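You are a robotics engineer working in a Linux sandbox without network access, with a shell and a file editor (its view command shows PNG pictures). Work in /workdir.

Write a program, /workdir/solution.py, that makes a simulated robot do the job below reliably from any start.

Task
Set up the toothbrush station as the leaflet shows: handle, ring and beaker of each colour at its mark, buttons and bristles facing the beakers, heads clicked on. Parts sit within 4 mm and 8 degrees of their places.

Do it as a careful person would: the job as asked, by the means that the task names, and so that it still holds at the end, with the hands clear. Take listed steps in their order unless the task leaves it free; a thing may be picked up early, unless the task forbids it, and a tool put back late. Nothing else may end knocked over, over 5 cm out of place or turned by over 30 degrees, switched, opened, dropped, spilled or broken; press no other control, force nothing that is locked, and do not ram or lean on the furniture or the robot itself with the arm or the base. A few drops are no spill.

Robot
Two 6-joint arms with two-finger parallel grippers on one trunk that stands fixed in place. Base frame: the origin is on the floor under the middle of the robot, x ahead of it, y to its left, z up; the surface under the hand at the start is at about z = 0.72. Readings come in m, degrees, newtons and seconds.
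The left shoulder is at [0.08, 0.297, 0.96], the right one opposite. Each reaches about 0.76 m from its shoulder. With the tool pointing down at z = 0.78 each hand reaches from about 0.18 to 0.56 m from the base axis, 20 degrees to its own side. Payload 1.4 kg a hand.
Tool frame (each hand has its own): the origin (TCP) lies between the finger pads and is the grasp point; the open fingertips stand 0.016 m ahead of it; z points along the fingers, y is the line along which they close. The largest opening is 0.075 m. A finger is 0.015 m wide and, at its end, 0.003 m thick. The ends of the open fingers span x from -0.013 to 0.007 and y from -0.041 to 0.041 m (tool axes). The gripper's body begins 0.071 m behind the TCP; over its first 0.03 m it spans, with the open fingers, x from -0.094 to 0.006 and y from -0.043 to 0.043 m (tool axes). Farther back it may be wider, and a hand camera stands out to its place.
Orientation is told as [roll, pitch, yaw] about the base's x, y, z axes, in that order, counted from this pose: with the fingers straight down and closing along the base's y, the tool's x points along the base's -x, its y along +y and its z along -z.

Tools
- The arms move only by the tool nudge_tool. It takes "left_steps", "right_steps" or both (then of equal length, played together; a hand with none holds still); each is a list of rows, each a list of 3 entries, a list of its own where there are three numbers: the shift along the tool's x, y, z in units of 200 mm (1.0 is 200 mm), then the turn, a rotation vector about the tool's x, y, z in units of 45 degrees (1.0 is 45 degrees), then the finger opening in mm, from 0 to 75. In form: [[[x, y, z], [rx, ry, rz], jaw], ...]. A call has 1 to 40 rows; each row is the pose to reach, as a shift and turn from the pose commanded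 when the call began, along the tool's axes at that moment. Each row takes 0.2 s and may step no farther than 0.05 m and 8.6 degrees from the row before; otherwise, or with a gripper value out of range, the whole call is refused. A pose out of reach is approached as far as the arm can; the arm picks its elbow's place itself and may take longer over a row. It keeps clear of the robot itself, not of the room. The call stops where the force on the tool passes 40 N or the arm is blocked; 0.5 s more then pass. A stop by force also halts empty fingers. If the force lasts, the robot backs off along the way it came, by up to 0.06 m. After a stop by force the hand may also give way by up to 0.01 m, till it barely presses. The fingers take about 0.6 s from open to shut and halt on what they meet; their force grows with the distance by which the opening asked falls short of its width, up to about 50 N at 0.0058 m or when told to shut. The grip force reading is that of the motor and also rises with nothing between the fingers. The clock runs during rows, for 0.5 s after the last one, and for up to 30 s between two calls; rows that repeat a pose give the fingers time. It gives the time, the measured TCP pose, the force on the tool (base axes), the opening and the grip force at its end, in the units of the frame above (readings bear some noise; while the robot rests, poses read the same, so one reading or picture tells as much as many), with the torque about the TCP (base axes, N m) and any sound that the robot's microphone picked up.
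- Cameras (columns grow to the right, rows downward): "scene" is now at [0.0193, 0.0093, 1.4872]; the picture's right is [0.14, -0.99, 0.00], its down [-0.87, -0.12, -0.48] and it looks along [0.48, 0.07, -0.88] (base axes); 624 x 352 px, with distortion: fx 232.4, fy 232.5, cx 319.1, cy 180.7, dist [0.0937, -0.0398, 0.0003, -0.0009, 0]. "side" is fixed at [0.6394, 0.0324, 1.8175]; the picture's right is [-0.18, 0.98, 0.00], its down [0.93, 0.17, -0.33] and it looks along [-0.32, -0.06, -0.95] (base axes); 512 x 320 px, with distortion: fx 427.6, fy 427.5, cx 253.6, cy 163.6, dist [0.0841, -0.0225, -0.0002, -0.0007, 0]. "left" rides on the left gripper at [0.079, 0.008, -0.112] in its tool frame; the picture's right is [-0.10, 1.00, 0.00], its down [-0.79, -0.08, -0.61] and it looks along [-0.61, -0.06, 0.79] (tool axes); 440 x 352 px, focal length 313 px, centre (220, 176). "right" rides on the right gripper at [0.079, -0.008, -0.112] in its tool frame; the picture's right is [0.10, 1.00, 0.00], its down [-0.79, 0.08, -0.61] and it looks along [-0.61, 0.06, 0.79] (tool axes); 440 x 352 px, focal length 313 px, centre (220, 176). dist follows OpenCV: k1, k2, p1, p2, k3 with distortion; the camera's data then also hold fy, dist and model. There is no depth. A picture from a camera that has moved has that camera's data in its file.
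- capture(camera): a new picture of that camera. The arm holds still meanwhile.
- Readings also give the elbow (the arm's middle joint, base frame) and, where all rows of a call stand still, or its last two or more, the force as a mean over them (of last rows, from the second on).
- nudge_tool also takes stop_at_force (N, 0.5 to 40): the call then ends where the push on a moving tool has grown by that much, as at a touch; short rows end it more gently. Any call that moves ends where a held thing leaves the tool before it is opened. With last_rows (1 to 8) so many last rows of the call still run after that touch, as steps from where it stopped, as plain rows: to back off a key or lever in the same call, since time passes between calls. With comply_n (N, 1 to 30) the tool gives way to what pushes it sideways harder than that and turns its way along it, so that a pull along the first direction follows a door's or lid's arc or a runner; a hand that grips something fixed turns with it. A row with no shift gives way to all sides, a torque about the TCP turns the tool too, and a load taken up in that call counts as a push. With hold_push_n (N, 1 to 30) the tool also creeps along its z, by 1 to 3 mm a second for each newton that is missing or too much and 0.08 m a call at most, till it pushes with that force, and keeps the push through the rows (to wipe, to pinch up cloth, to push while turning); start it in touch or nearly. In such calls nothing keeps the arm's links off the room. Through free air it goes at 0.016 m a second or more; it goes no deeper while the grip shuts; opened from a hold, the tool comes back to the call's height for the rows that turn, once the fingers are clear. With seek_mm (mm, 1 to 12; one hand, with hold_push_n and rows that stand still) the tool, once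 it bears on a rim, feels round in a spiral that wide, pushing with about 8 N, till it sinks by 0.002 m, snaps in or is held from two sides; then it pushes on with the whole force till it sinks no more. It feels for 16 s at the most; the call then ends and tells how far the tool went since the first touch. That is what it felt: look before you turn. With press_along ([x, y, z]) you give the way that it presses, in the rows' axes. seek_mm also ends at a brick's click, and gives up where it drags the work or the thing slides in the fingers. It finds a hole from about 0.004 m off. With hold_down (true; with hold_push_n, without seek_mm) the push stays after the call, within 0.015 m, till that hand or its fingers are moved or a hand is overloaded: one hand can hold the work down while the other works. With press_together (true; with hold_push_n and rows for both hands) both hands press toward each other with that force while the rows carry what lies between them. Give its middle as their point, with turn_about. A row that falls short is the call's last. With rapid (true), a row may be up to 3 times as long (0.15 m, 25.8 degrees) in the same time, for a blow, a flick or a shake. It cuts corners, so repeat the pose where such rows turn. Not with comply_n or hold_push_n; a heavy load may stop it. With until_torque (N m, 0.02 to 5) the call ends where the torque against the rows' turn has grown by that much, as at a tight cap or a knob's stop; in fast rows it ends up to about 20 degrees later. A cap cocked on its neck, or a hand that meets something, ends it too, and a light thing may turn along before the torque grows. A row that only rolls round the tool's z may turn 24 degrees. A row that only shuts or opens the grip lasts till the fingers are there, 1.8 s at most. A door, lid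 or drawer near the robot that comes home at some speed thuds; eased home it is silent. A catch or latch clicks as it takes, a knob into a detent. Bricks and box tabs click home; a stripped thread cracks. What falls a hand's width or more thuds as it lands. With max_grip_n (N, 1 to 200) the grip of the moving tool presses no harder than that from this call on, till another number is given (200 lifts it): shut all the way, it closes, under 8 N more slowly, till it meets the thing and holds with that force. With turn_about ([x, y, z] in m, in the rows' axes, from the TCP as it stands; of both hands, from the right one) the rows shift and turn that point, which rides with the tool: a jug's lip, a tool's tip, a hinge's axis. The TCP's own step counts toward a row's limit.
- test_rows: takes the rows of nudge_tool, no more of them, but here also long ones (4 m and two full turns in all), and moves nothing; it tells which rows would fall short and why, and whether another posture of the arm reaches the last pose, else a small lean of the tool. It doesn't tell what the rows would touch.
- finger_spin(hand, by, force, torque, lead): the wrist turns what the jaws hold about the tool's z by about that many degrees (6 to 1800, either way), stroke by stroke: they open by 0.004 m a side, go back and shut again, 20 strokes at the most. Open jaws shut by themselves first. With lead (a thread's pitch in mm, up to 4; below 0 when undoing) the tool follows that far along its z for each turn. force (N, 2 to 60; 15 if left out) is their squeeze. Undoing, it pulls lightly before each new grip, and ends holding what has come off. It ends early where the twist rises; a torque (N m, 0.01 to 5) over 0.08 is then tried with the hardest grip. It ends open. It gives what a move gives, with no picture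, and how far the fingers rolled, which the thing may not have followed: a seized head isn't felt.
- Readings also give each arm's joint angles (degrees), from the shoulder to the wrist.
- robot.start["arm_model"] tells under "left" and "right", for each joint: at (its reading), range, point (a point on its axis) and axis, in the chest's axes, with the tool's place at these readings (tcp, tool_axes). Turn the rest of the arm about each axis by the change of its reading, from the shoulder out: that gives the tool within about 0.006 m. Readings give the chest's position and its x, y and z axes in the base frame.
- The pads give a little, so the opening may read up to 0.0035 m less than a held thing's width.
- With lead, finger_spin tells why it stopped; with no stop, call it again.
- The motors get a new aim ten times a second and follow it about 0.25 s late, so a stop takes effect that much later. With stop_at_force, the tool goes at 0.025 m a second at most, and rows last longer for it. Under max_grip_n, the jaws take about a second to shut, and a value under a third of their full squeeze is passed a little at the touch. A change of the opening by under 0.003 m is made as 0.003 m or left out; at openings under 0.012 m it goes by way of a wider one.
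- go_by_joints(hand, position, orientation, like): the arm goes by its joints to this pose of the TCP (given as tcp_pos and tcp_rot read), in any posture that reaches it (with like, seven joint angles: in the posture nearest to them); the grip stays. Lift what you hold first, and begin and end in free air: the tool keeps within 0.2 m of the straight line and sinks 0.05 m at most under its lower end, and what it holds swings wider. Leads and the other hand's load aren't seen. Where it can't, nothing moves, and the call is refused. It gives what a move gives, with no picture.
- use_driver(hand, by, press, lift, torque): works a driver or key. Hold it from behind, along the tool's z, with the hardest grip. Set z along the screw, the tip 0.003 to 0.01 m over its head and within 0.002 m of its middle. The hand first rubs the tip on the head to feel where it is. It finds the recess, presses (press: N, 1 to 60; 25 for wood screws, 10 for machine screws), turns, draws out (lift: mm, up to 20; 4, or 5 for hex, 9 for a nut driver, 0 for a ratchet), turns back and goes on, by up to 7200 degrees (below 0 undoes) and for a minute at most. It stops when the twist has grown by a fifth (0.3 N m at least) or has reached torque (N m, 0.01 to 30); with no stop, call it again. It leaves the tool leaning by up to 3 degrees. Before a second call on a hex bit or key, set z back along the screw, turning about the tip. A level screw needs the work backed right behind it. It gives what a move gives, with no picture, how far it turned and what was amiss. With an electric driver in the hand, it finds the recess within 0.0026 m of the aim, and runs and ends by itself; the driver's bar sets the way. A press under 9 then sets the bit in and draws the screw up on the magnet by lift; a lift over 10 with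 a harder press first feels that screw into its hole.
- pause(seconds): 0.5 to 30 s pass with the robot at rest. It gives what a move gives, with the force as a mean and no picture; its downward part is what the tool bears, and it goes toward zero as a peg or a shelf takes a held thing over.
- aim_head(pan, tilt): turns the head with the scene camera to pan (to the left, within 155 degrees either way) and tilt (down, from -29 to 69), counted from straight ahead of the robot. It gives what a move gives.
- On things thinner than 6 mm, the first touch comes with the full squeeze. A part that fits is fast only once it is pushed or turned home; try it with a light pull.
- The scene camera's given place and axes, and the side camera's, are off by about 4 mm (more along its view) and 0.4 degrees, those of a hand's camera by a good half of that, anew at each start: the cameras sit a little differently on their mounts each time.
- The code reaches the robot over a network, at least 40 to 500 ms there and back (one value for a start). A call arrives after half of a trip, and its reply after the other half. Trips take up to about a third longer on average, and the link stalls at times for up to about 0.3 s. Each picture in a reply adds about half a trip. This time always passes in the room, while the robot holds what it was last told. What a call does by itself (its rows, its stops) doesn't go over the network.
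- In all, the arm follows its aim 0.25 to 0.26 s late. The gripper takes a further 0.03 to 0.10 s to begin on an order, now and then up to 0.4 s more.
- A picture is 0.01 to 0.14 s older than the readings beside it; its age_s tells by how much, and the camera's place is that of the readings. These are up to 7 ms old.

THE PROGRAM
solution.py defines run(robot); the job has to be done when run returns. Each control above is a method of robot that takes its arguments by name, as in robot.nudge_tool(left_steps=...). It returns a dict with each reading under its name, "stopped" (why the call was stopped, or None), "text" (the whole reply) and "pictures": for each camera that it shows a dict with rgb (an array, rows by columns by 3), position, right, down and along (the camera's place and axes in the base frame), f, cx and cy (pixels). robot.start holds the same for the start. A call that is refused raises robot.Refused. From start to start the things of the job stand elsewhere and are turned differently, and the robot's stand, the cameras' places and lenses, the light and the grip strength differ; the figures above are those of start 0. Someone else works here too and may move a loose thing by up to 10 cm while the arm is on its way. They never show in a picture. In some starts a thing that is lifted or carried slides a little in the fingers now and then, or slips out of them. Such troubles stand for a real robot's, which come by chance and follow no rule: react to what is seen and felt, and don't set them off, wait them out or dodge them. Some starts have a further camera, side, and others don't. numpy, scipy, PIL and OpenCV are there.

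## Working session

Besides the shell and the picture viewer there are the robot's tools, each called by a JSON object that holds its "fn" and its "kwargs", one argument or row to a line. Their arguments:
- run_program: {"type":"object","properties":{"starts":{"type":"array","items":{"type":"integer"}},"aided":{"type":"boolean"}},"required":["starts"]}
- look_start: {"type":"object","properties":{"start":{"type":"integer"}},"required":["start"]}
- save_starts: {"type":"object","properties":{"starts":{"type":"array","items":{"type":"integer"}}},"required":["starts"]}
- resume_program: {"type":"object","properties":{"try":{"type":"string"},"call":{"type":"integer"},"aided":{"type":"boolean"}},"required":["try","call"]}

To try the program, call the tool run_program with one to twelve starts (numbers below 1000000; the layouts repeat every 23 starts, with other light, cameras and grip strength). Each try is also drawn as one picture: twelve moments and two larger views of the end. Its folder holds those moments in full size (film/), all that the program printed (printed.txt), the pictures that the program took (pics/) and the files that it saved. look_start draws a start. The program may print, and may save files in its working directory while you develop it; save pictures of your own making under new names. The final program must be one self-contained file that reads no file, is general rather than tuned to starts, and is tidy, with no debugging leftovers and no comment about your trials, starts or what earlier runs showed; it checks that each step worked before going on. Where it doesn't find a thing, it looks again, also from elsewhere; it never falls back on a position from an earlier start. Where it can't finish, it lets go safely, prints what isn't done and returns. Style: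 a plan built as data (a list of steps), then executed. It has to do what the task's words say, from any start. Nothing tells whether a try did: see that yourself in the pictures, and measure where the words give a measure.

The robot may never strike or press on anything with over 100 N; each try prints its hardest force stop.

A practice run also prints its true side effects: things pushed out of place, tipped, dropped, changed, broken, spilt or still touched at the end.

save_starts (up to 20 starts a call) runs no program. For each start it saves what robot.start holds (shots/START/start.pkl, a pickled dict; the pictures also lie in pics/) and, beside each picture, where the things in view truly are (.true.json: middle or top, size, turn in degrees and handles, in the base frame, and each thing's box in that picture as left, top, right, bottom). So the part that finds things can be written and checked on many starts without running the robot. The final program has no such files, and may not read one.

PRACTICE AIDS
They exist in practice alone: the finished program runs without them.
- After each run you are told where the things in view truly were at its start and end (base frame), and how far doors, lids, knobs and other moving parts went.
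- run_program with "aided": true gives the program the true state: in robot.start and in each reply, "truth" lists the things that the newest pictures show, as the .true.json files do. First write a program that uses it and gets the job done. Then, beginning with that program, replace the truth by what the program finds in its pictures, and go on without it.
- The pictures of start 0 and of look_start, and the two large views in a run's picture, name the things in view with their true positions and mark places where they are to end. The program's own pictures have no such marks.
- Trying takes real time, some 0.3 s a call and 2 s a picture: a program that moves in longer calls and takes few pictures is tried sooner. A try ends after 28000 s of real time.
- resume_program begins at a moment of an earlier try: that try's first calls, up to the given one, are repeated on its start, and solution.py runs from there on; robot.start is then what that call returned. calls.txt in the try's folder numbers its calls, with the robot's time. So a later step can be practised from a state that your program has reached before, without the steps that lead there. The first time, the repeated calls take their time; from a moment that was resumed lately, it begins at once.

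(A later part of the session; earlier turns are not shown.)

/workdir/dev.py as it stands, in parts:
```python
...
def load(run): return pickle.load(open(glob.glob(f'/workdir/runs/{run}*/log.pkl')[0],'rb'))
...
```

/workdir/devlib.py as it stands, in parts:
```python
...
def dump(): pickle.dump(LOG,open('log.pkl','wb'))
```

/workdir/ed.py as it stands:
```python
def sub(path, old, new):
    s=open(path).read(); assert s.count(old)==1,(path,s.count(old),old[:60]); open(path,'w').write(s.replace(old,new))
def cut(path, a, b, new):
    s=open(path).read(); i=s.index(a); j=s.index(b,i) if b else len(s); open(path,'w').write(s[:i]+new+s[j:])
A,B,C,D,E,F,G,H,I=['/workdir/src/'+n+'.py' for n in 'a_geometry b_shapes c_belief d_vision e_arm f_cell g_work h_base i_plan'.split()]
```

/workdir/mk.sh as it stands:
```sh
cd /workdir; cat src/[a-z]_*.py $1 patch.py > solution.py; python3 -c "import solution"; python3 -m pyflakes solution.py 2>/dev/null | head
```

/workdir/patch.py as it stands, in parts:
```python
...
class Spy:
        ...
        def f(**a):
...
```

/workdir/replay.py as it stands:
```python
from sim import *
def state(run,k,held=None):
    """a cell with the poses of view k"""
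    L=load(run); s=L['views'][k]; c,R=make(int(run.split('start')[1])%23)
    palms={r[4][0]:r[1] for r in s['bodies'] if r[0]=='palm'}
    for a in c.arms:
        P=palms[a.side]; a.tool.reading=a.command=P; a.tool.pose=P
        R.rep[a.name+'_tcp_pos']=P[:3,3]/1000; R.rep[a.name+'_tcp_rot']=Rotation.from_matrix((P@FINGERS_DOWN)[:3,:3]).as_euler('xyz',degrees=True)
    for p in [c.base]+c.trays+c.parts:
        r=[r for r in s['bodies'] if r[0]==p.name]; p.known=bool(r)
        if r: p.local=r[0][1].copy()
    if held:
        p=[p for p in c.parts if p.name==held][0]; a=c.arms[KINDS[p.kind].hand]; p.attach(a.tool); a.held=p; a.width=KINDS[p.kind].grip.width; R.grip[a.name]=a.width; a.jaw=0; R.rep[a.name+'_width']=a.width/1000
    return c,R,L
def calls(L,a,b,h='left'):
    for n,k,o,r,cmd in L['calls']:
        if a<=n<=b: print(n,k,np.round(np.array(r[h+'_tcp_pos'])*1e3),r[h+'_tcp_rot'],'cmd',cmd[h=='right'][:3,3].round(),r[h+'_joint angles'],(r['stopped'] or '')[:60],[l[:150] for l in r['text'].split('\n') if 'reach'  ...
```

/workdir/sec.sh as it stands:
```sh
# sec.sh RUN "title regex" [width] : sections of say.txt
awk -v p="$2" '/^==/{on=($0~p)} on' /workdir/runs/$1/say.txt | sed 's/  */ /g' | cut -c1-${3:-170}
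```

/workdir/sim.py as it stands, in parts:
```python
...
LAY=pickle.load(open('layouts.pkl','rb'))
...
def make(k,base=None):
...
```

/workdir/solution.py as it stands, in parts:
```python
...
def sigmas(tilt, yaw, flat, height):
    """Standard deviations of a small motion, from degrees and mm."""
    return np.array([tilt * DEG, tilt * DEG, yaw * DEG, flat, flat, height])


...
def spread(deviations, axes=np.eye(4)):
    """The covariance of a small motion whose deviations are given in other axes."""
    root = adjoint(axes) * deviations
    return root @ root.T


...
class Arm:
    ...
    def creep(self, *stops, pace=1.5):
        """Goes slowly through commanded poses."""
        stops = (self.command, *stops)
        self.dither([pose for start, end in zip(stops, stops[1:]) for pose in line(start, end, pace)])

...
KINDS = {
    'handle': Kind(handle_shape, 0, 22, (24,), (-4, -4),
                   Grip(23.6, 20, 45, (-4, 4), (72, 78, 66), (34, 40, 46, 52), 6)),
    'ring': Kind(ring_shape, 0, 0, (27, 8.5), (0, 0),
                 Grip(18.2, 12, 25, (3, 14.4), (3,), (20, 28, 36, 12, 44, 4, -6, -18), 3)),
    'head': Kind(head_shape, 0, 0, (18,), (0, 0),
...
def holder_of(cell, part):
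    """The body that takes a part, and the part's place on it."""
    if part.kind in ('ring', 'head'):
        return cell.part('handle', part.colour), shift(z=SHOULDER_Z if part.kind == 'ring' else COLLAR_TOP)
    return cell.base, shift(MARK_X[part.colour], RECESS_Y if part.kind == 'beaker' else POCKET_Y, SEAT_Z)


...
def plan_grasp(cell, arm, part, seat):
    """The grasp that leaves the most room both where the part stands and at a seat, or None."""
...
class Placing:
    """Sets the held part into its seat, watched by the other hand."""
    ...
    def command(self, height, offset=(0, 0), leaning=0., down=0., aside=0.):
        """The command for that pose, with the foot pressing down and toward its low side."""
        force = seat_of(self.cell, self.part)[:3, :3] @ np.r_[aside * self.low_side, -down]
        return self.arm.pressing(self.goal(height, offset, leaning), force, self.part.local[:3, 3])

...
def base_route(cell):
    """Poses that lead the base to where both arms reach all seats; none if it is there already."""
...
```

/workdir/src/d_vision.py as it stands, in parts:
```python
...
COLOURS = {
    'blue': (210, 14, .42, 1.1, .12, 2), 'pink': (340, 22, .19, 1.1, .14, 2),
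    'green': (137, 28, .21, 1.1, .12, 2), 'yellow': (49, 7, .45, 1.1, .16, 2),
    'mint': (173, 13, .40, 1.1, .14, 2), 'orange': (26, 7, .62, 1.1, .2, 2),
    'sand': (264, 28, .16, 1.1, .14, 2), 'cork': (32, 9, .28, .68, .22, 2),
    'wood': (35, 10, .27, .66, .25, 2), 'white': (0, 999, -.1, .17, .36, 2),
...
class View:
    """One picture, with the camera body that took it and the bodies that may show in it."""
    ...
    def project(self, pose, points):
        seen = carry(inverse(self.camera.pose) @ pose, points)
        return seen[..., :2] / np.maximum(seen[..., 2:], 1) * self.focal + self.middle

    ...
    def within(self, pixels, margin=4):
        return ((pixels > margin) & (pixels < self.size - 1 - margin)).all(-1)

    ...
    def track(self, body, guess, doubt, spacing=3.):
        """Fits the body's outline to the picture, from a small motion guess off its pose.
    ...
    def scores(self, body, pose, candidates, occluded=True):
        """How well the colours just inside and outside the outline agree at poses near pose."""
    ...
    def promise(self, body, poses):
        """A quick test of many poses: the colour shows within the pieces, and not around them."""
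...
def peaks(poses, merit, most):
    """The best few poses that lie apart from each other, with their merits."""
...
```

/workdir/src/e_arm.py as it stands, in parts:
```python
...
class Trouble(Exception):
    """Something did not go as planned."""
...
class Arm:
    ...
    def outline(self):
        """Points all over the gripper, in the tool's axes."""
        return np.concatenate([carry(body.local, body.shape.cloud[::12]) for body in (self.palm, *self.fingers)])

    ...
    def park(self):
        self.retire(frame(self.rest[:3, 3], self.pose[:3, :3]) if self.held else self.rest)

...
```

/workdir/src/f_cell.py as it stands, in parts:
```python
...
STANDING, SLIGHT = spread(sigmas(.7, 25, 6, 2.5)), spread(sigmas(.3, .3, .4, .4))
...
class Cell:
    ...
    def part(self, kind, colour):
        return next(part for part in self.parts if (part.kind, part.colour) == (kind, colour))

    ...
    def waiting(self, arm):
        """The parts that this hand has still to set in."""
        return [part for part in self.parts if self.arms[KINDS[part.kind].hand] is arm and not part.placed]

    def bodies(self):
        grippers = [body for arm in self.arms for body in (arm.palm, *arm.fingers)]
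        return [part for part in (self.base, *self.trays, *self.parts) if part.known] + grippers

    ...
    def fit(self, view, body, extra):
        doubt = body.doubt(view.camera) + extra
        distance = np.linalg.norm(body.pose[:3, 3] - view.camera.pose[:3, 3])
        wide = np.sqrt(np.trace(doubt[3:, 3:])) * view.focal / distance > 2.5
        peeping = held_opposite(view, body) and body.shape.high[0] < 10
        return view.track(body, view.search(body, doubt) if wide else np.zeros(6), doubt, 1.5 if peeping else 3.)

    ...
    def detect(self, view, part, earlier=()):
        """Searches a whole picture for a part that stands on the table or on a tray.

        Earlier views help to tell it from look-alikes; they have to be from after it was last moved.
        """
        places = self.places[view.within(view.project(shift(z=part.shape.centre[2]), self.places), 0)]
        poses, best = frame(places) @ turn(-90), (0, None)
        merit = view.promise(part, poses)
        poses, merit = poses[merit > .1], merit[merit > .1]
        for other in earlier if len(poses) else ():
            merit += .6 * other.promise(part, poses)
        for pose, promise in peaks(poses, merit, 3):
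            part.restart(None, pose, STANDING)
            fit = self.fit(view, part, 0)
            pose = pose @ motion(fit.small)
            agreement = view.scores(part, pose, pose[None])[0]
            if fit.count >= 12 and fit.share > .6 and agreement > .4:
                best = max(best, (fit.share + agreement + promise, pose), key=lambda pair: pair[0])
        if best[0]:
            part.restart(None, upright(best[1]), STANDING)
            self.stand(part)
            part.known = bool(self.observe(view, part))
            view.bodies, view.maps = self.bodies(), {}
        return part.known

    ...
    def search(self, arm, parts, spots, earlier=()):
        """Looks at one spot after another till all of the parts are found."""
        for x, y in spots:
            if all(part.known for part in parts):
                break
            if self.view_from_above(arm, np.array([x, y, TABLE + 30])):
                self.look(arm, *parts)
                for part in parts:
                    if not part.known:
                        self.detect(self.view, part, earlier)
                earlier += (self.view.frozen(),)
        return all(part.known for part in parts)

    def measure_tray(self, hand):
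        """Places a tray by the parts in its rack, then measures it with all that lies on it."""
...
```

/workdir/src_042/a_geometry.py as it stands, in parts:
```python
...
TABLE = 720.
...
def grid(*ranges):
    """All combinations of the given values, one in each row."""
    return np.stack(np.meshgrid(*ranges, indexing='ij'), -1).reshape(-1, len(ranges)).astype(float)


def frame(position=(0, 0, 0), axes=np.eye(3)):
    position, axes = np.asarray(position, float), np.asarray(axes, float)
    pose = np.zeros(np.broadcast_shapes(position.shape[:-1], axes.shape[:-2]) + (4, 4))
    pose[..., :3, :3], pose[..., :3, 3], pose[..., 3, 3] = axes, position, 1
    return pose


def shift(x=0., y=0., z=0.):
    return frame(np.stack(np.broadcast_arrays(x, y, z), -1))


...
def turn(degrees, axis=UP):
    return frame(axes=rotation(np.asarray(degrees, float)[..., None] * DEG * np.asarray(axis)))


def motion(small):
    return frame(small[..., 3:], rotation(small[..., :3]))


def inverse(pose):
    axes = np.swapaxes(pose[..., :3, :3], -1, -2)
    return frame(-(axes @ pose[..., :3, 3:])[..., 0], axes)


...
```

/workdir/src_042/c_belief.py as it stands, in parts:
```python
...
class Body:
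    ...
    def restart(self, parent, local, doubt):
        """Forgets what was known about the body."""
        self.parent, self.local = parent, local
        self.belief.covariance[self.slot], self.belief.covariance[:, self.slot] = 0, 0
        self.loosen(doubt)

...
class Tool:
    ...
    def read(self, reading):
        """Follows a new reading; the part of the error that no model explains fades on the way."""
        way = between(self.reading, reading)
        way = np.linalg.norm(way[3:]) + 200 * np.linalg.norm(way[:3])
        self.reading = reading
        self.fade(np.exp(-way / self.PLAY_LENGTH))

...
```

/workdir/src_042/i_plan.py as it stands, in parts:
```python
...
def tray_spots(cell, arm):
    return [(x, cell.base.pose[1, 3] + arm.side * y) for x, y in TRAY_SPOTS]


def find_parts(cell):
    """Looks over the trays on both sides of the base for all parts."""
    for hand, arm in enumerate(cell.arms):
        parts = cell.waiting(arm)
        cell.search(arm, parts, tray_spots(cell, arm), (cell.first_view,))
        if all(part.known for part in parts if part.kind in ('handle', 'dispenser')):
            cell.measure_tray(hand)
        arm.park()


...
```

```bash
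cd /workdir && cat > t77.py <<'EOF'
from replay import *
out=[]
variant=sys.argv[1]
if variant=='new':
    COLOURS['yellow']=(51,9,.3,1.1,.16,2)
for d in sorted(glob.glob('runs/043*')+glob.glob('runs/042*'))[::1]:
    run=d[5:]; L=load(run); ks=[k for k,s in enumerate(L['views']) if s['note']=='find the parts']
    c,R,_=state(run,ks[-1]); T=LAY[int(run.split('start')[1])%23]
    truth={p:p.pose.copy() for p in c.parts}
    xs,ys=c.map_axes; c.places=grid(xs,ys,(TABLE+4,)); c.places=c.places[c.places[:,0]<c.hx+70]
    for p in c.parts: p.known=True
    for k in ks[:3]+ks[-3:]:
        s=L['views'][k]; own=[r for r in s['bodies'] if r[0]=='palm' and r[5]][0]; arm=c.arms[own[4][0]<0]
        for r in s['bodies']:
            if r[0]=='palm': a=c.arms[r[4][0]<0]; a.tool.pose=r[1]
        arm.camera.local=inverse(arm.tool.pose)@s['cam']
        for p in c.waiting(arm):
            if p.kind=='head' or variant=='new' and p.colour!='yellow': continue
            p.known=False; p.local=truth[p]; v=View(s['pic'],arm.camera,s['white'][0],c.bodies())
            n=len(v.outline(p,p.pose)[0])
            poses=frame(c.places[v.within(v.project(shift(z=p.shape.centre[2]),c.places),0)])@turn(-90)
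            for pose,pr in peaks(poses,v.promise(p,poses),3) if len(poses) else ():
                p.restart(None,pose,STANDING); D=STANDING+SLIGHT; f=v.track(p,v.search(p,D),D); pose=pose@motion(f.small)
                out.append((run,k,p.name,n,np.linalg.norm((pose-truth[p])[:2,3]),pr,f.count,f.share,v.scores(p,pose,pose[None])[0]))
            out.append((run,k,p.name,n,999,0,0,0,0)); p.local=truth[p]; p.known=True
pickle.dump(out,open(f'/tmp/t77_{variant}.pkl','wb'))
EOF
python3 t77.py old & python3 t77.py new; wait
cat > t78.py <<'EOF'
import pickle,numpy as np,collections
rules=dict(old=lambda r:r[6]>=12 and r[7]>.6 and r[8]>.4, new=lambda r:r[6]>=12 and r[7]>.6 and (r[8]>.4 or r[5]>.35 and r[6]*r[7]>45))
for variant in('old','new'):
    R=pickle.load(open(f'/tmp/t77_{variant}.pkl','rb'))
    for name in sorted({r[2] for r in R},key=lambda n:n.split()[::-1]):
        rs=[r for r in R if r[2]==name]; vis={r[:2] for r in rs if r[3]>=(14 if 'ring' in name else 40)}; s=f'{variant} {name:17s} vis {len(vis):3d}'
        for rn,rule in rules.items():
            hit={r[:2] for r in rs if rule(r) and r[4]<14}&vis; fp=[r for r in rs if rule(r) and 14<=r[4]<999]
            s+=f' | {rn} {len(hit)/max(1,len(vis)):.2f} fp{len(fp)}'
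        print(s,'agree',np.round(np.quantile([r[8] for r in rs if r[4]<14 and r[:2] in vis],[.1,.5]),2))
EOF
python3 t78.py
```

```text
Traceback (most recent call last):
  File "/workdir/t77.py", line 8, in <module>
    c,R,_=state(run,ks[-1]); T=LAY[int(run.split('start')[1])%23]
          ~~~~~^^^^^^^^^^^^
  File "/workdir/replay.py", line 4, in state
    L=load(run); s=L['views'][k]; c,R=make(int(run.split('start')[1])%23)
                                      ~~~~^^^^^^^^^^^^^^^^^^^^^^^^^^^^^^^
  File "/workdir/sim.py", line 30, in make
    else: t=t[0]; p.local=frame([t['centre'][0]*1e3,t['centre'][1]*1e3,t['foot_top_z'][0]*1e3])@turn(t['yaw'])
            ~^^^
IndexError: list index out of range
Traceback (most recent call last):
  File "/workdir/t77.py", line 8, in <module>
    c,R,_=state(run,ks[-1]); T=LAY[int(run.split('start')[1])%23]
          ~~~~~^^^^^^^^^^^^
  File "/workdir/replay.py", line 4, in state
    L=load(run); s=L['views'][k]; c,R=make(int(run.split('start')[1])%23)
                                      ~~~~^^^^^^^^^^^^^^^^^^^^^^^^^^^^^^^
  File "/workdir/sim.py", line 30, in make
    else: t=t[0]; p.local=frame([t['centre'][0]*1e3,t['centre'][1]*1e3,t['foot_top_z'][0]*1e3])@turn(t['yaw'])
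            ~^^^
IndexError: list index out of range
Traceback (most recent call last):
  File "/workdir/t78.py", line 4, in <module>
    R=pickle.load(open(f'/tmp/t77_{variant}.pkl','rb'))
                  ~~~~^^^^^^^^^^^^^^^^^^^^^^^^^^^^^^^^
FileNotFoundError: [Errno 2] No such file or directory: '/tmp/t77_old.pkl'
```

```bash
cd /workdir && sed -i "s/        else: t=t\[0\]; p.local=/        elif t: t=t[0]; p.local=/" sim.py && (python3 t77.py old & python3 t77.py new; wait) && python3 t78.py
```

```text
old blue beaker       vis  29 | old 1.00 fp2 | new 1.00 fp2 agree [0.76 0.83]
old green beaker      vis  40 | old 1.00 fp1 | new 1.00 fp1 agree [0.69 0.79]
old pink beaker       vis  33 | old 1.00 fp0 | new 1.00 fp0 agree [0.47 0.6 ]
old yellow beaker     vis  36 | old 0.44 fp0 | new 0.81 fp0 agree [0.03 0.31]
old mint dispenser    vis  19 | old 0.95 fp0 | new 0.95 fp0 agree [0.24 0.79]
old orange dispenser  vis  27 | old 0.96 fp2 | new 0.96 fp2 agree [0.47 0.63]
old blue handle       vis  52 | old 1.00 fp8 | new 1.00 fp8 agree [0.45 0.65]
old green handle      vis  35 | old 0.97 fp8 | new 0.97 fp8 agree [0.52 0.7 ]
old pink handle       vis  29 | old 1.00 fp11 | new 1.00 fp11 agree [0.67 0.83]
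old yellow handle     vis  40 | old 1.00 fp8 | new 1.00 fp8 agree [0.72 0.79]
old blue ring         vis  28 | old 1.00 fp0 | new 1.00 fp0 agree [0.82 0.89]
old green ring        vis  26 | old 1.00 fp0 | new 1.00 fp0 agree [0.97 0.98]
old pink ring         vis  32 | old 1.00 fp0 | new 1.00 fp0 agree [0.96 0.97]
old yellow ring       vis  36 | old 1.00 fp0 | new 1.00 fp0 agree [0.77 0.86]
old sand timer        vis   1 | old 1.00 fp0 | new 1.00 fp0 agree [0.42 0.42]
new yellow beaker     vis  36 | old 0.83 fp0 | new 0.97 fp0 agree [0.38 0.66]
new yellow handle     vis  40 | old 1.00 fp9 | new 1.00 fp9 agree [0.73 0.83]
new yellow ring       vis  36 | old 1.00 fp0 | new 1.00 fp0 agree [0.97 0.98]
```

```bash
cd /workdir && python3 - <<'EOF'
import pickle,numpy as np
R=pickle.load(open('/tmp/t77_old.pkl','rb'))
rule=lambda r:r[6]>=12 and r[7]>.6 and (r[8]>.4 or r[5]>.35 and r[6]*r[7]>45)
print([(r[0][-3:],r[1],r[2][:7],round(r[4]),r[3],r[6]) for r in R if rule(r) and 14<=r[4]<999])
rs=[r for r in R if 'timer' in r[2]]; vis={r[:2] for r in rs if r[3]>=20}; print(len(vis),len({r[:2] for r in rs if rule(r) and r[4]<14}&vis), np.round(np.quantile([r[8] for r in rs if r[4]<14],[.1,.5]),2))
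EOF
for d in runs/04[23]* runs/037*; do echo -n "$(sh sec.sh $(basename $d) 'find the parts' | grep -c ' v[0-9]* L')/$(sh sec.sh $(basename $d) 'find the parts' | grep -c ' v[0-9]* R') "; done
```

```text
[('400', 5, 'blue ha', 21, 65, 60), ('400', 5, 'pink ha', 22, 63, 61), ('400', 5, 'green h', 35, 18, 13), ('400', 5, 'yellow ', 20, 62, 59), ('400', 7, 'blue ha', 17, 66, 61), ('400', 7, 'yellow ', 14, 51, 49), ('400', 11, 'blue be', 15, 48, 45), ('400', 12, 'orange ', 14, 38, 40), ('403', 6, 'pink ha', 39, 32, 18), ('403', 7, 'yellow ', 14, 53, 54), ('403', 10, 'orange ', 14, 39, 39), ('404', 6, 'blue ha', 15, 45, 44), ('404', 6, 'green h', 19, 29, 26), ('404', 7, 'pink ha', 18, 18, 16), ('404', 7, 'pink ha', 54, 18, 12), ('404', 7, 'pink ha', 18, 18, 16), ('404', 7, 'pink ha', 54, 18, 12), ('404', 9, 'blue be', 15, 38, 37), ('416', 7, 'green h', 35, 32, 15), ('420', 7, 'green h', 18, 49, 47), ('420', 7, 'green h', 18, 49, 47), ('424', 7, 'pink ha', 16, 41, 39), ('429', 6, 'green h', 28, 27, 15), ('432', 6, 'pink ha', 34, 41, 27), ('441', 6, 'blue ha', 14, 60, 56), ('441', 6, 'green h', 17, 56, 54), ('441', 6, 'yellow ', 15, 33, 31), ('441', 7, 'yellow ', 16, 26, 26), ('447', 6, 'blue ha', 18, 63, 58), ('447', 6, 'yellow ', 20, 60, 58), ('447', 7, 'blue ha', 20, 64, 62), ('447', 7, 'pink ha', 17, 42, 40), ('447', 7, 'yellow ', 18, 48, 46), ('450', 6, 'yellow ', 18, 45, 43), ('450', 7, 'blue ha', 14, 50, 48), ('450', 7, 'pink ha', 36, 17, 14), ('450', 7, 'blue ha', 14, 50, 48), ('450', 7, 'pink ha', 36, 17, 14), ('457', 6, 'green h', 17, 44, 42), ('457', 10, 'green b', 16, 51, 51)]
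40 28 [0.4  0.44]
3/5 3/3 3/2 10/5 5/5 5/5 3/5 3/2 3/6 3/5 4/2 7/5 3/11 3/6 3/2 10/5 4/4 10/5 2/4 3/3 3/4 3/4 4/4 3/5 3/5 3/4 2/11 10/5 4/8 3/4 
```

```bash
cd /workdir && python3 - <<'EOF'
import pickle,numpy as np,glob,re,os
R=pickle.load(open('/tmp/t77_old.pkl','rb'))
for a in (.4,.3,.25):
    rule=lambda r:r[6]>=12 and r[7]>.6 and (r[8]>a or r[5]>.35 and r[6]*r[7]>45)
    rs=[r for r in R if 'timer' in r[2]]; vis={r[:2] for r in rs if r[3]>=20}
    print(a,len({r[:2] for r in rs if rule(r) and r[4]<14}&vis),len(vis),[(r[0][-3:],r[1],r[2][:7],round(r[4]),r[6]) for r in R if rule(r) and 60<=r[4]<999])
for d in sorted(glob.glob('runs/04[23]*')+glob.glob('runs/037*')):
    t=os.popen(f"sh sec.sh {d[5:]} 'find the parts'").read(); n=0; late=[]; found=set()
    for l in t.split('\n'):
        m=re.match(r' #\d+ v\d+ (.)',l)
        if m: n=n+1 if n and m.group(1)==last else 1; last=m.group(1)
        m=re.match(r' found (\w+ \w+)',l)
        if m:
            found.add(m.group(1))
            if n>3: late.append((m.group(1),n))
    if late or len(found)<19: print(d[5:],len(found),late)
EOF
```

```text
0.4 28 40 []
0.3 30 40 []
0.25 30 40 []
037_start308 19 [('yellow beaker', 4)]
037_start310 19 [('yellow beaker', 4)]
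037_start316 18 []
037_start317 19 [('green ring', 6), ('blue ring', 9), ('yellow beaker', 4)]
037_start319 19 [('yellow beaker', 7)]
042_start400 19 [('yellow beaker', 4)]
042_start409 19 [('green ring', 6), ('blue ring', 9), ('yellow beaker', 4)]
042_start414 19 [('yellow head', 4), ('yellow beaker', 4)]
042_start415 19 [('yellow head', 4), ('yellow beaker', 4)]
042_start416 19 [('yellow beaker', 4)]
042_start424 19 [('yellow beaker', 5)]
042_start428 19 [('yellow beaker', 4)]
042_start432 19 [('blue ring', 6), ('green ring', 6), ('yellow beaker', 4)]
043_start441 18 []
043_start447 19 [('yellow beaker', 5)]
043_start455 19 [('green ring', 6), ('blue ring', 9), ('yellow beaker', 4)]
043_start478 19 [('green ring', 6), ('blue ring', 9), ('yellow beaker', 4)]
```

```bash
cd /workdir && cat > /tmp/e.py <<'EOF'
from ed import *
sub(D, "'yellow': (49, 7, .45, 1.1, .16, 2)", "'yellow': (51, 9, .3, 1.1, .16, 2)")
sub(F, "if fit.count >= 12 and fit.share > .6 and agreement > .4:", "telling = agreement > .3 or promise > .35 and fit.count * fit.share > 45\n            if fit.count >= 12 and fit.share > .6 and telling:")
sub(I, """        cell.search(arm, parts, tray_spots(cell, arm), (cell.first_view,))
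        if all(part.known for part in parts if part.kind in ('handle', 'dispenser')):
            cell.measure_tray(hand)
        arm.park()
""", """        if all(part.known for part in parts):
            continue
        cell.search(arm, parts, tray_spots(cell, arm), () if cell.attempt else (cell.first_view,))
        if all(part.known for part in parts if part.kind in ('handle', 'dispenser')):
            cell.measure_tray(hand)
        arm.park()
    missing = [part.name for part in cell.parts if not part.known]
    if missing and cell.attempt < 2:
        raise Trouble(f'the {missing[0]} is not to be seen')
""")
EOF
python3 /tmp/e.py; sh mk.sh; python3 - <<'EOF'
import pickle
T=pickle.load(open('/workdir/layouts.pkl','rb'))[19]
for n,t in T.items():
    if 'ring' in n or 'green brush' in n: print(n,t['centre'],t['foot_top_z'],t['yaw'],t.get('size'))
EOF
ls runs | grep -E '^03[2-5]' | tr '\n' ' '; for r in 033_start19 034_start* 035_start*; do :; done; for d in $(ls -d runs/03[345]*| sed -n '1p;5p;9p'); do echo $d; grep -v -E "vantage|found| v[0-9]|overview" $d/say.txt | sed 's/  */ /g' | cut -c1-130 | tail -14; done; cat exp35.py | head -50
```

```text
blue marker ring [0.299, 0.401, 0.729] [0.725, 0.733] 140.0 [0.019, 0.019, 0.008]
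pink marker ring [0.298, 0.311, 0.729] [0.725, 0.733] -94.0 [0.019, 0.019, 0.008]
green brush handle [0.52, 0.272, 0.796] [0.725, 0.868] -90.0 [0.024, 0.02, 0.143]
green marker ring [0.316, 0.494, 0.73] [0.726, 0.734] 135.0 [0.019, 0.019, 0.008]
yellow marker ring [0.367, 0.372, 0.729] [0.725, 0.733] 20.0 [0.019, 0.019, 0.008]
032_start15 032_start17 032_start19 032_start201 032_start203 032_start222 032_start226 032_start249 033_start19 033_start203 033_start226 033_start249 034_start19 034_start203 034_start226 034_start249 035_start12 035_start4 035_start5 035_start8 runs/033_start19
variant 19 0
tray [423.4 374.5 717.7] -89.29880449105667
 grasp 3 20 90.56678700433648 0.0
 felt 3.4 lag 7.9
 miss [ 0.7 1. -0.2] width 18.2 18.2
 side [ 0. -1. -0.]
 pull [-0.9 -0.9 4. ] rise [-0.7 -0.6 3.5] w 18.2
 out 13 8 [ 7.6 0.1 -0.1 -1.7 0.1 -1.7] [-0.4 -3.2 -4.8] 18.2 [-0.75, 0.04, -0.01]
 out 13 16 [15.8 0.1 0.2 -1.9 0.8 -0.8] [ 0.5 -2.5 -5.1] 18.5 [-0.57, 0.07, 0.01]
 #39 STOPPED stopped in row 5 (left hand): the force on the tool passed its limit at 40 N (the readings are from after the stop); 
! the green ring slipped out of the fingers
tray [423.6 374.7 717.3] -89.27417925594642
real 102s cpu 6s
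runs/034_start19
variant 19 0
tray [424. 374.8 717.8] -89.28889311162882
slack 90 55.73843331748682
 felt 3.4 lag 7.9
 miss [-2.1 -1.7 -1.9]
 side [1. 0. 0.] 17.8
 out 2 [ 0. 2. -0.2 -1.1 -0.5 -0.6] [ 1.6 1.2 -5.5] 17.8 [-0.02, -0.19, 0.01]
 #37 STOPPED stopped in row 11 (left hand): the held thing left the tool; the commanded pose is now the measured one
 out 6 [ 0.4 5.4 -0.1 3.4 2.9 2.8] [0. 0. 0.] 0.0 [-0.03, -0.07, 0.02]
 out 10 [ 0.5 10.6 0.2 -1.4 2.6 0.3] [-2.1 -1.6 -5.6] 0.0 [-0.08, -0.04, 0.02]
 back [ 0.2 -0.1 -0.1 1.2 2.6 2.5] [-1.9 -2.7 -1.4] 0.0
real 121s cpu 6s
runs/035_start12
== green ring [449.7 481.4 724.4]
 draw out -43.61833306438038 32.0 [14. 0. 0.]
 felt 2.0 lag 6.5
 drawn [0.6 0.6 2.3] [-0.3 0.3 1. ]
 drawn [10.5 0.3 4. ] [-2.5 -0.2 3.5]
 drawn [20.6 0. -0.8] [-0.7 -1.4 -0.5]
 MOVED [ 2. -1.7 -0.4]
== yellow ring [464.8 406.7 724.3]
 draw out -67.61481900607015 32.0 [9.9 9.9 0. ]
 felt 0.7 lag 5.2
 drawn [1. 0.2 1.9] [-0.6 -0.3 1.4]
 drawn [12.3 10.2 3.8] [-0.3 0.5 1.2]
 MOVED [9. 7.9 0.6]
real 195s cpu 7s
def run(robot):
    cell = Cell(robot)
    find_base(cell)
    arm = cell.arms[0]
    cell.search(arm, cell.waiting(arm), tray_spots(cell, arm)); cell.measure_tray(0)
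    for colour in BRUSH_COLOURS:
        ring = cell.part('ring', colour)
        if not ring.known: continue
        before = ring.pose[:3, 3].copy()
        say('==', ring.name, before)
        try: draw_out(cell, arm, ring); say('   MOVED', ring.pose[:3, 3] - before)
        except Trouble as e: say('!', e)
```

```bash
cd /workdir && sh mk.sh && python3 sim.py 3 17 2>&1 | cut -c1-200 | tail -5
```

```text
  ! 17 blue beaker the blue beaker does not go home
  ! 17 pink beaker the pink beaker does not go home
  ! 17 green beaker the green beaker does not go home
  ! 17 yellow beaker the yellow beaker does not go home
17 636s 94 pics cpu 39 NOGRASP | NOGRASP | NOGRASP | NOGRASP | bring t20 y-106>14 | pring t20 y-14>-4 | gring t36 y-38>2 | yring t44 y459>349 | NOGRASP | NOGRASP | NOGRASP | NOGRASP | mdisp t68 y110>9
```

```bash
cd /workdir; ls src; wc -l src/*.py; cat sim.py | head -120; cat t61.py
```

```text
a_geometry.py
b_shapes.py
c_belief.py
d_vision.py
e_arm.py
f_cell.py
g_work.py
h_base.py
i_plan.py
   172 src/a_geometry.py
   187 src/b_shapes.py
   162 src/c_belief.py
   326 src/d_vision.py
   318 src/e_arm.py
   315 src/f_cell.py
   545 src/g_work.py
   145 src/h_base.py
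   146 src/i_plan.py
  2316 total
# offline kinematic run of the planners on the saved layouts
from dev import *
import dev, traceback
LAY=pickle.load(open('layouts.pkl','rb'))
VERB=[False]; CUR=[0]
def say(*a):
    if VERB[0] or "draw out" in a[0]: print(*a)
    pass
dev.say=say
class Fake:
    def __init__(s,k):
        s.start=pickle.load(open(f'shots/{k}/start.pkl','rb')); s.rep={x:v for x,v in s.start.items() if x!='pictures'}; s.t=0; s.pics=0; s.grip={}; s.trace=[]
    def nudge_tool(s,**a):
        for n in('left','right'):
            if n+'_steps' not in a: continue
            arm=[x for x in s.cell.arms if x.name==n][0]; P0=arm.reading_in(s.rep); last=P0
            for r in a[n+'_steps']:
                P=P0@motion(np.r_[np.array(r[1])*45*DEG,np.array(r[0])*200]); w=between(last,P); last=P
                assert np.linalg.norm(w[3:])<50 and np.linalg.norm(w[:3])<8.6*DEG,('row too long',w)
            s.t+=.2*len(a[n+'_steps'])+.8
            s.rep[n+'_tcp_pos']=P[:3,3]/1000; s.rep[n+'_tcp_rot']=Rotation.from_matrix((P@FINGERS_DOWN)[:3,:3]).as_euler('xyz',degrees=True)
            s.rep[n+'_width']=(r[2] if r[2]>0 else s.grip.get(n,0))/1000
        return dict(s.rep,stopped=None,text='snap',time_s=s.t)
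def make(k,base=None):
    R=Fake(k); c=Cell(R); R.cell=c; CUR[0]=R; T=LAY[k]
    for p in [c.base]+c.parts:
        t=[t for n,t in T.items() if p.kind in n and p.colour in n]
        if p.kind=='head':
            h=c.part('handle',p.colour); p.local=frame((hx-92,y0+222+62*BRUSH_COLOURS.index(p.colour),725))@turn(-90)
        elif t: t=t[0]; p.local=frame([t['centre'][0]*1e3,t['centre'][1]*1e3,t['foot_top_z'][0]*1e3])@turn(t['yaw'])
        p.known=True
        if p.name=='yellow handle':
            hs=[c.part('handle',x).pose[:3,3] for x in BRUSH_COLOURS]; hx=np.median([h[0] for h in hs]); y0=round((np.mean([h[1] for h in hs])-315)/50)*50
    for h,t in enumerate(c.trays): t.local=frame((hx-90,y0+315*(1-2*h),720))@turn(-90); t.known=True
    if base is not None: c.base.local=frame((*base[:2],720))@turn(base[2])
    X,Y=np.meshgrid(*c.map_axes,indexing='ij'); c.hx,c.y0=hx,y0
    bare=np.uint8((X>hx-265)&~((abs(Y-y0)>178)&(abs(Y-y0)<456)&(X>hx-237)&(X<hx+62))&~((abs(Y-y0+50)<215)&(X>hx+85+(160+y0-Y)*.16))&(X<hx+330))
    loc=carry(inverse(c.base.pose),np.c_[X.ravel(),Y.ravel(),X.ravel()*0+720]); bare|=(abs(loc[:,:2])<BASE_HALF+8).all(1).reshape(X.shape)
    bare|=X<hx-260
    c.room=MAP_CELL*(cv2.distanceTransform(bare,cv2.DIST_L2,5)-cv2.distanceTransform(1-bare,cv2.DIST_L2,5))
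    far=(bare*X).max(0); c.wall=np.array([(x+10,y,z) for x,y in zip(far[::2],c.map_axes[1][::2]) for z in TABLE+np.arange(0,300,15) if x>500])
    c.brink=np.c_[c.map_axes[1]*0+hx-275,c.map_axes[1]]
    def look(arm,*parts): R.pics+=1; return {p:True for p in (c.base,*parts)}
    c.look=look; c.observe=lambda *a:True; c.view=None
    return c,R
_pg=dev.plan_grasp
def pg(cell,arm,part,seat=None):
    g=_pg(cell,arm,part,seat_of(cell,part) if seat is None else seat)
    if g is None: cell.robot.trace.append('NOGRASP'); return g
    cell.robot.grip[arm.name]=g.width; cell.robot.trace.append(f'{part.colour[:1]}{part.kind[:4]} t{g.tilt} y{g.yaw:.0f}>{g.yaw+g.twist:.0f}'); return g
dev.plan_grasp=pg
if __name__=='__main__':
  for k in map(int,sys.argv[1:]):
    c,R=make(k); t0=time.process_time()
    for a in c.arms: a.park()
    for part in c.parts:
        arm=c.arms[KINDS[part.kind].hand]
        try: pick(c,arm,part); place(c,arm,part)
        except Trouble as e:
            print('  !',k,part.name,e); arm.held=None; arm.jaw=75
        part.restart(holder_of(c,part)[0],holder_of(c,part)[1],spread(sigmas(1,1,1,1))); part.placed=True
    print(k,f'{R.t:.0f}s {R.pics} pics cpu {time.process_time()-t0:.0f}',' | '.join(R.trace))
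from sim import *
dev.Placing.lower=lambda s: s.arm.creep(s.command(0))
dev.rock_loose=lambda *a: None
def say(*a):
    if 'draw out' in a[0]: print(*a)
dev.say=say
import __main__
rng=np.random.default_rng(0)
for trial in range(6):
    c,R=make(18)
    for a in c.arms: a.park()
    r=base_route(c); b=r[-1] if len(r) else c.base.pose; c.base.local=b
    d=frame((-5+2*trial,0,0))
    for p in c.parts+c.trays: p.local=d@p.local
    for part in c.parts[:4]:
        part.restart(holder_of(c,part)[0],holder_of(c,part)[1],spread(sigmas(1,1,1,1))); part.placed=True
    part=c.part('ring','blue'); arm=c.arms[0]; t0=time.process_time()
    for c.attempt in range(2):
        p0=part.pose[:3,3].copy()
        try: pick(c,arm,part); place(c,arm,part); break
        except Trouble as e: print('  !',part.name,e,p0,part.pose[:3,3]); arm.held=None; arm.jaw=75
    print(trial,R.trace,round(time.process_time()-t0))
```

```bash
cd /workdir; cat > t62.py <<'EOF'
from sim import *
dev.Placing.lower=lambda s: s.arm.creep(s.command(0))
dev.rock_loose=lambda *a: None
dev.say=lambda *a:None
for k in (17,3):
    c,R=make(k)
    for a in c.arms: a.park()
    r=base_route(c); b=r[-1] if len(r) else c.base.pose; c.base.local=b
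    for part in c.parts:
        arm=c.arms[KINDS[part.kind].hand]
        dev.plan_grasp(c,arm,part)
        part.restart(holder_of(c,part)[0],holder_of(c,part)[1],spread(sigmas(1,1,1,1))); part.placed=True
    print(k,' | '.join(R.trace))
EOF
timeout 500 python3 t62.py; sh mk.sh; python3 -c "import ast;ast.parse(open('solution.py').read())"
```

```text
17 bhand t34 y90>90 | phand t34 y90>90 | ghand t34 y90>90 | yhand t46 y90>90 | bring t20 y-106>94 | pring t20 y-14>86 | gring t28 y-38>82 | yring t36 y479>409 | bhead t36 y90>90 | phead t36 y90>90 | ghead t36 y90>90 | yhead t44 y90>90 | mdisp t68 y110>90 | odisp t68 y430>90 | stime t62 y263>93 | bbeak t40 y110>90 | pbeak t40 y90>110 | gbeak t40 y90>110 | ybeak t40 y90>110
3 bhand t34 y90>90 | phand t34 y90>90 | ghand t34 y90>90 | yhand t34 y90>90 | bring t20 y-125>85 | pring t28 y465>455 | gring t28 y-83>87 | yring t36 y18>88 | bhead t36 y90>90 | phead t36 y90>90 | ghead t36 y90>90 | yhead t36 y90>90 | mdisp t68 y102>92 | odisp t68 y432>92 | stime t62 y142>92 | bbeak t40 y112>102 | pbeak t40 y92>112 | gbeak t40 y92>112 | ybeak t40 y92>112
```

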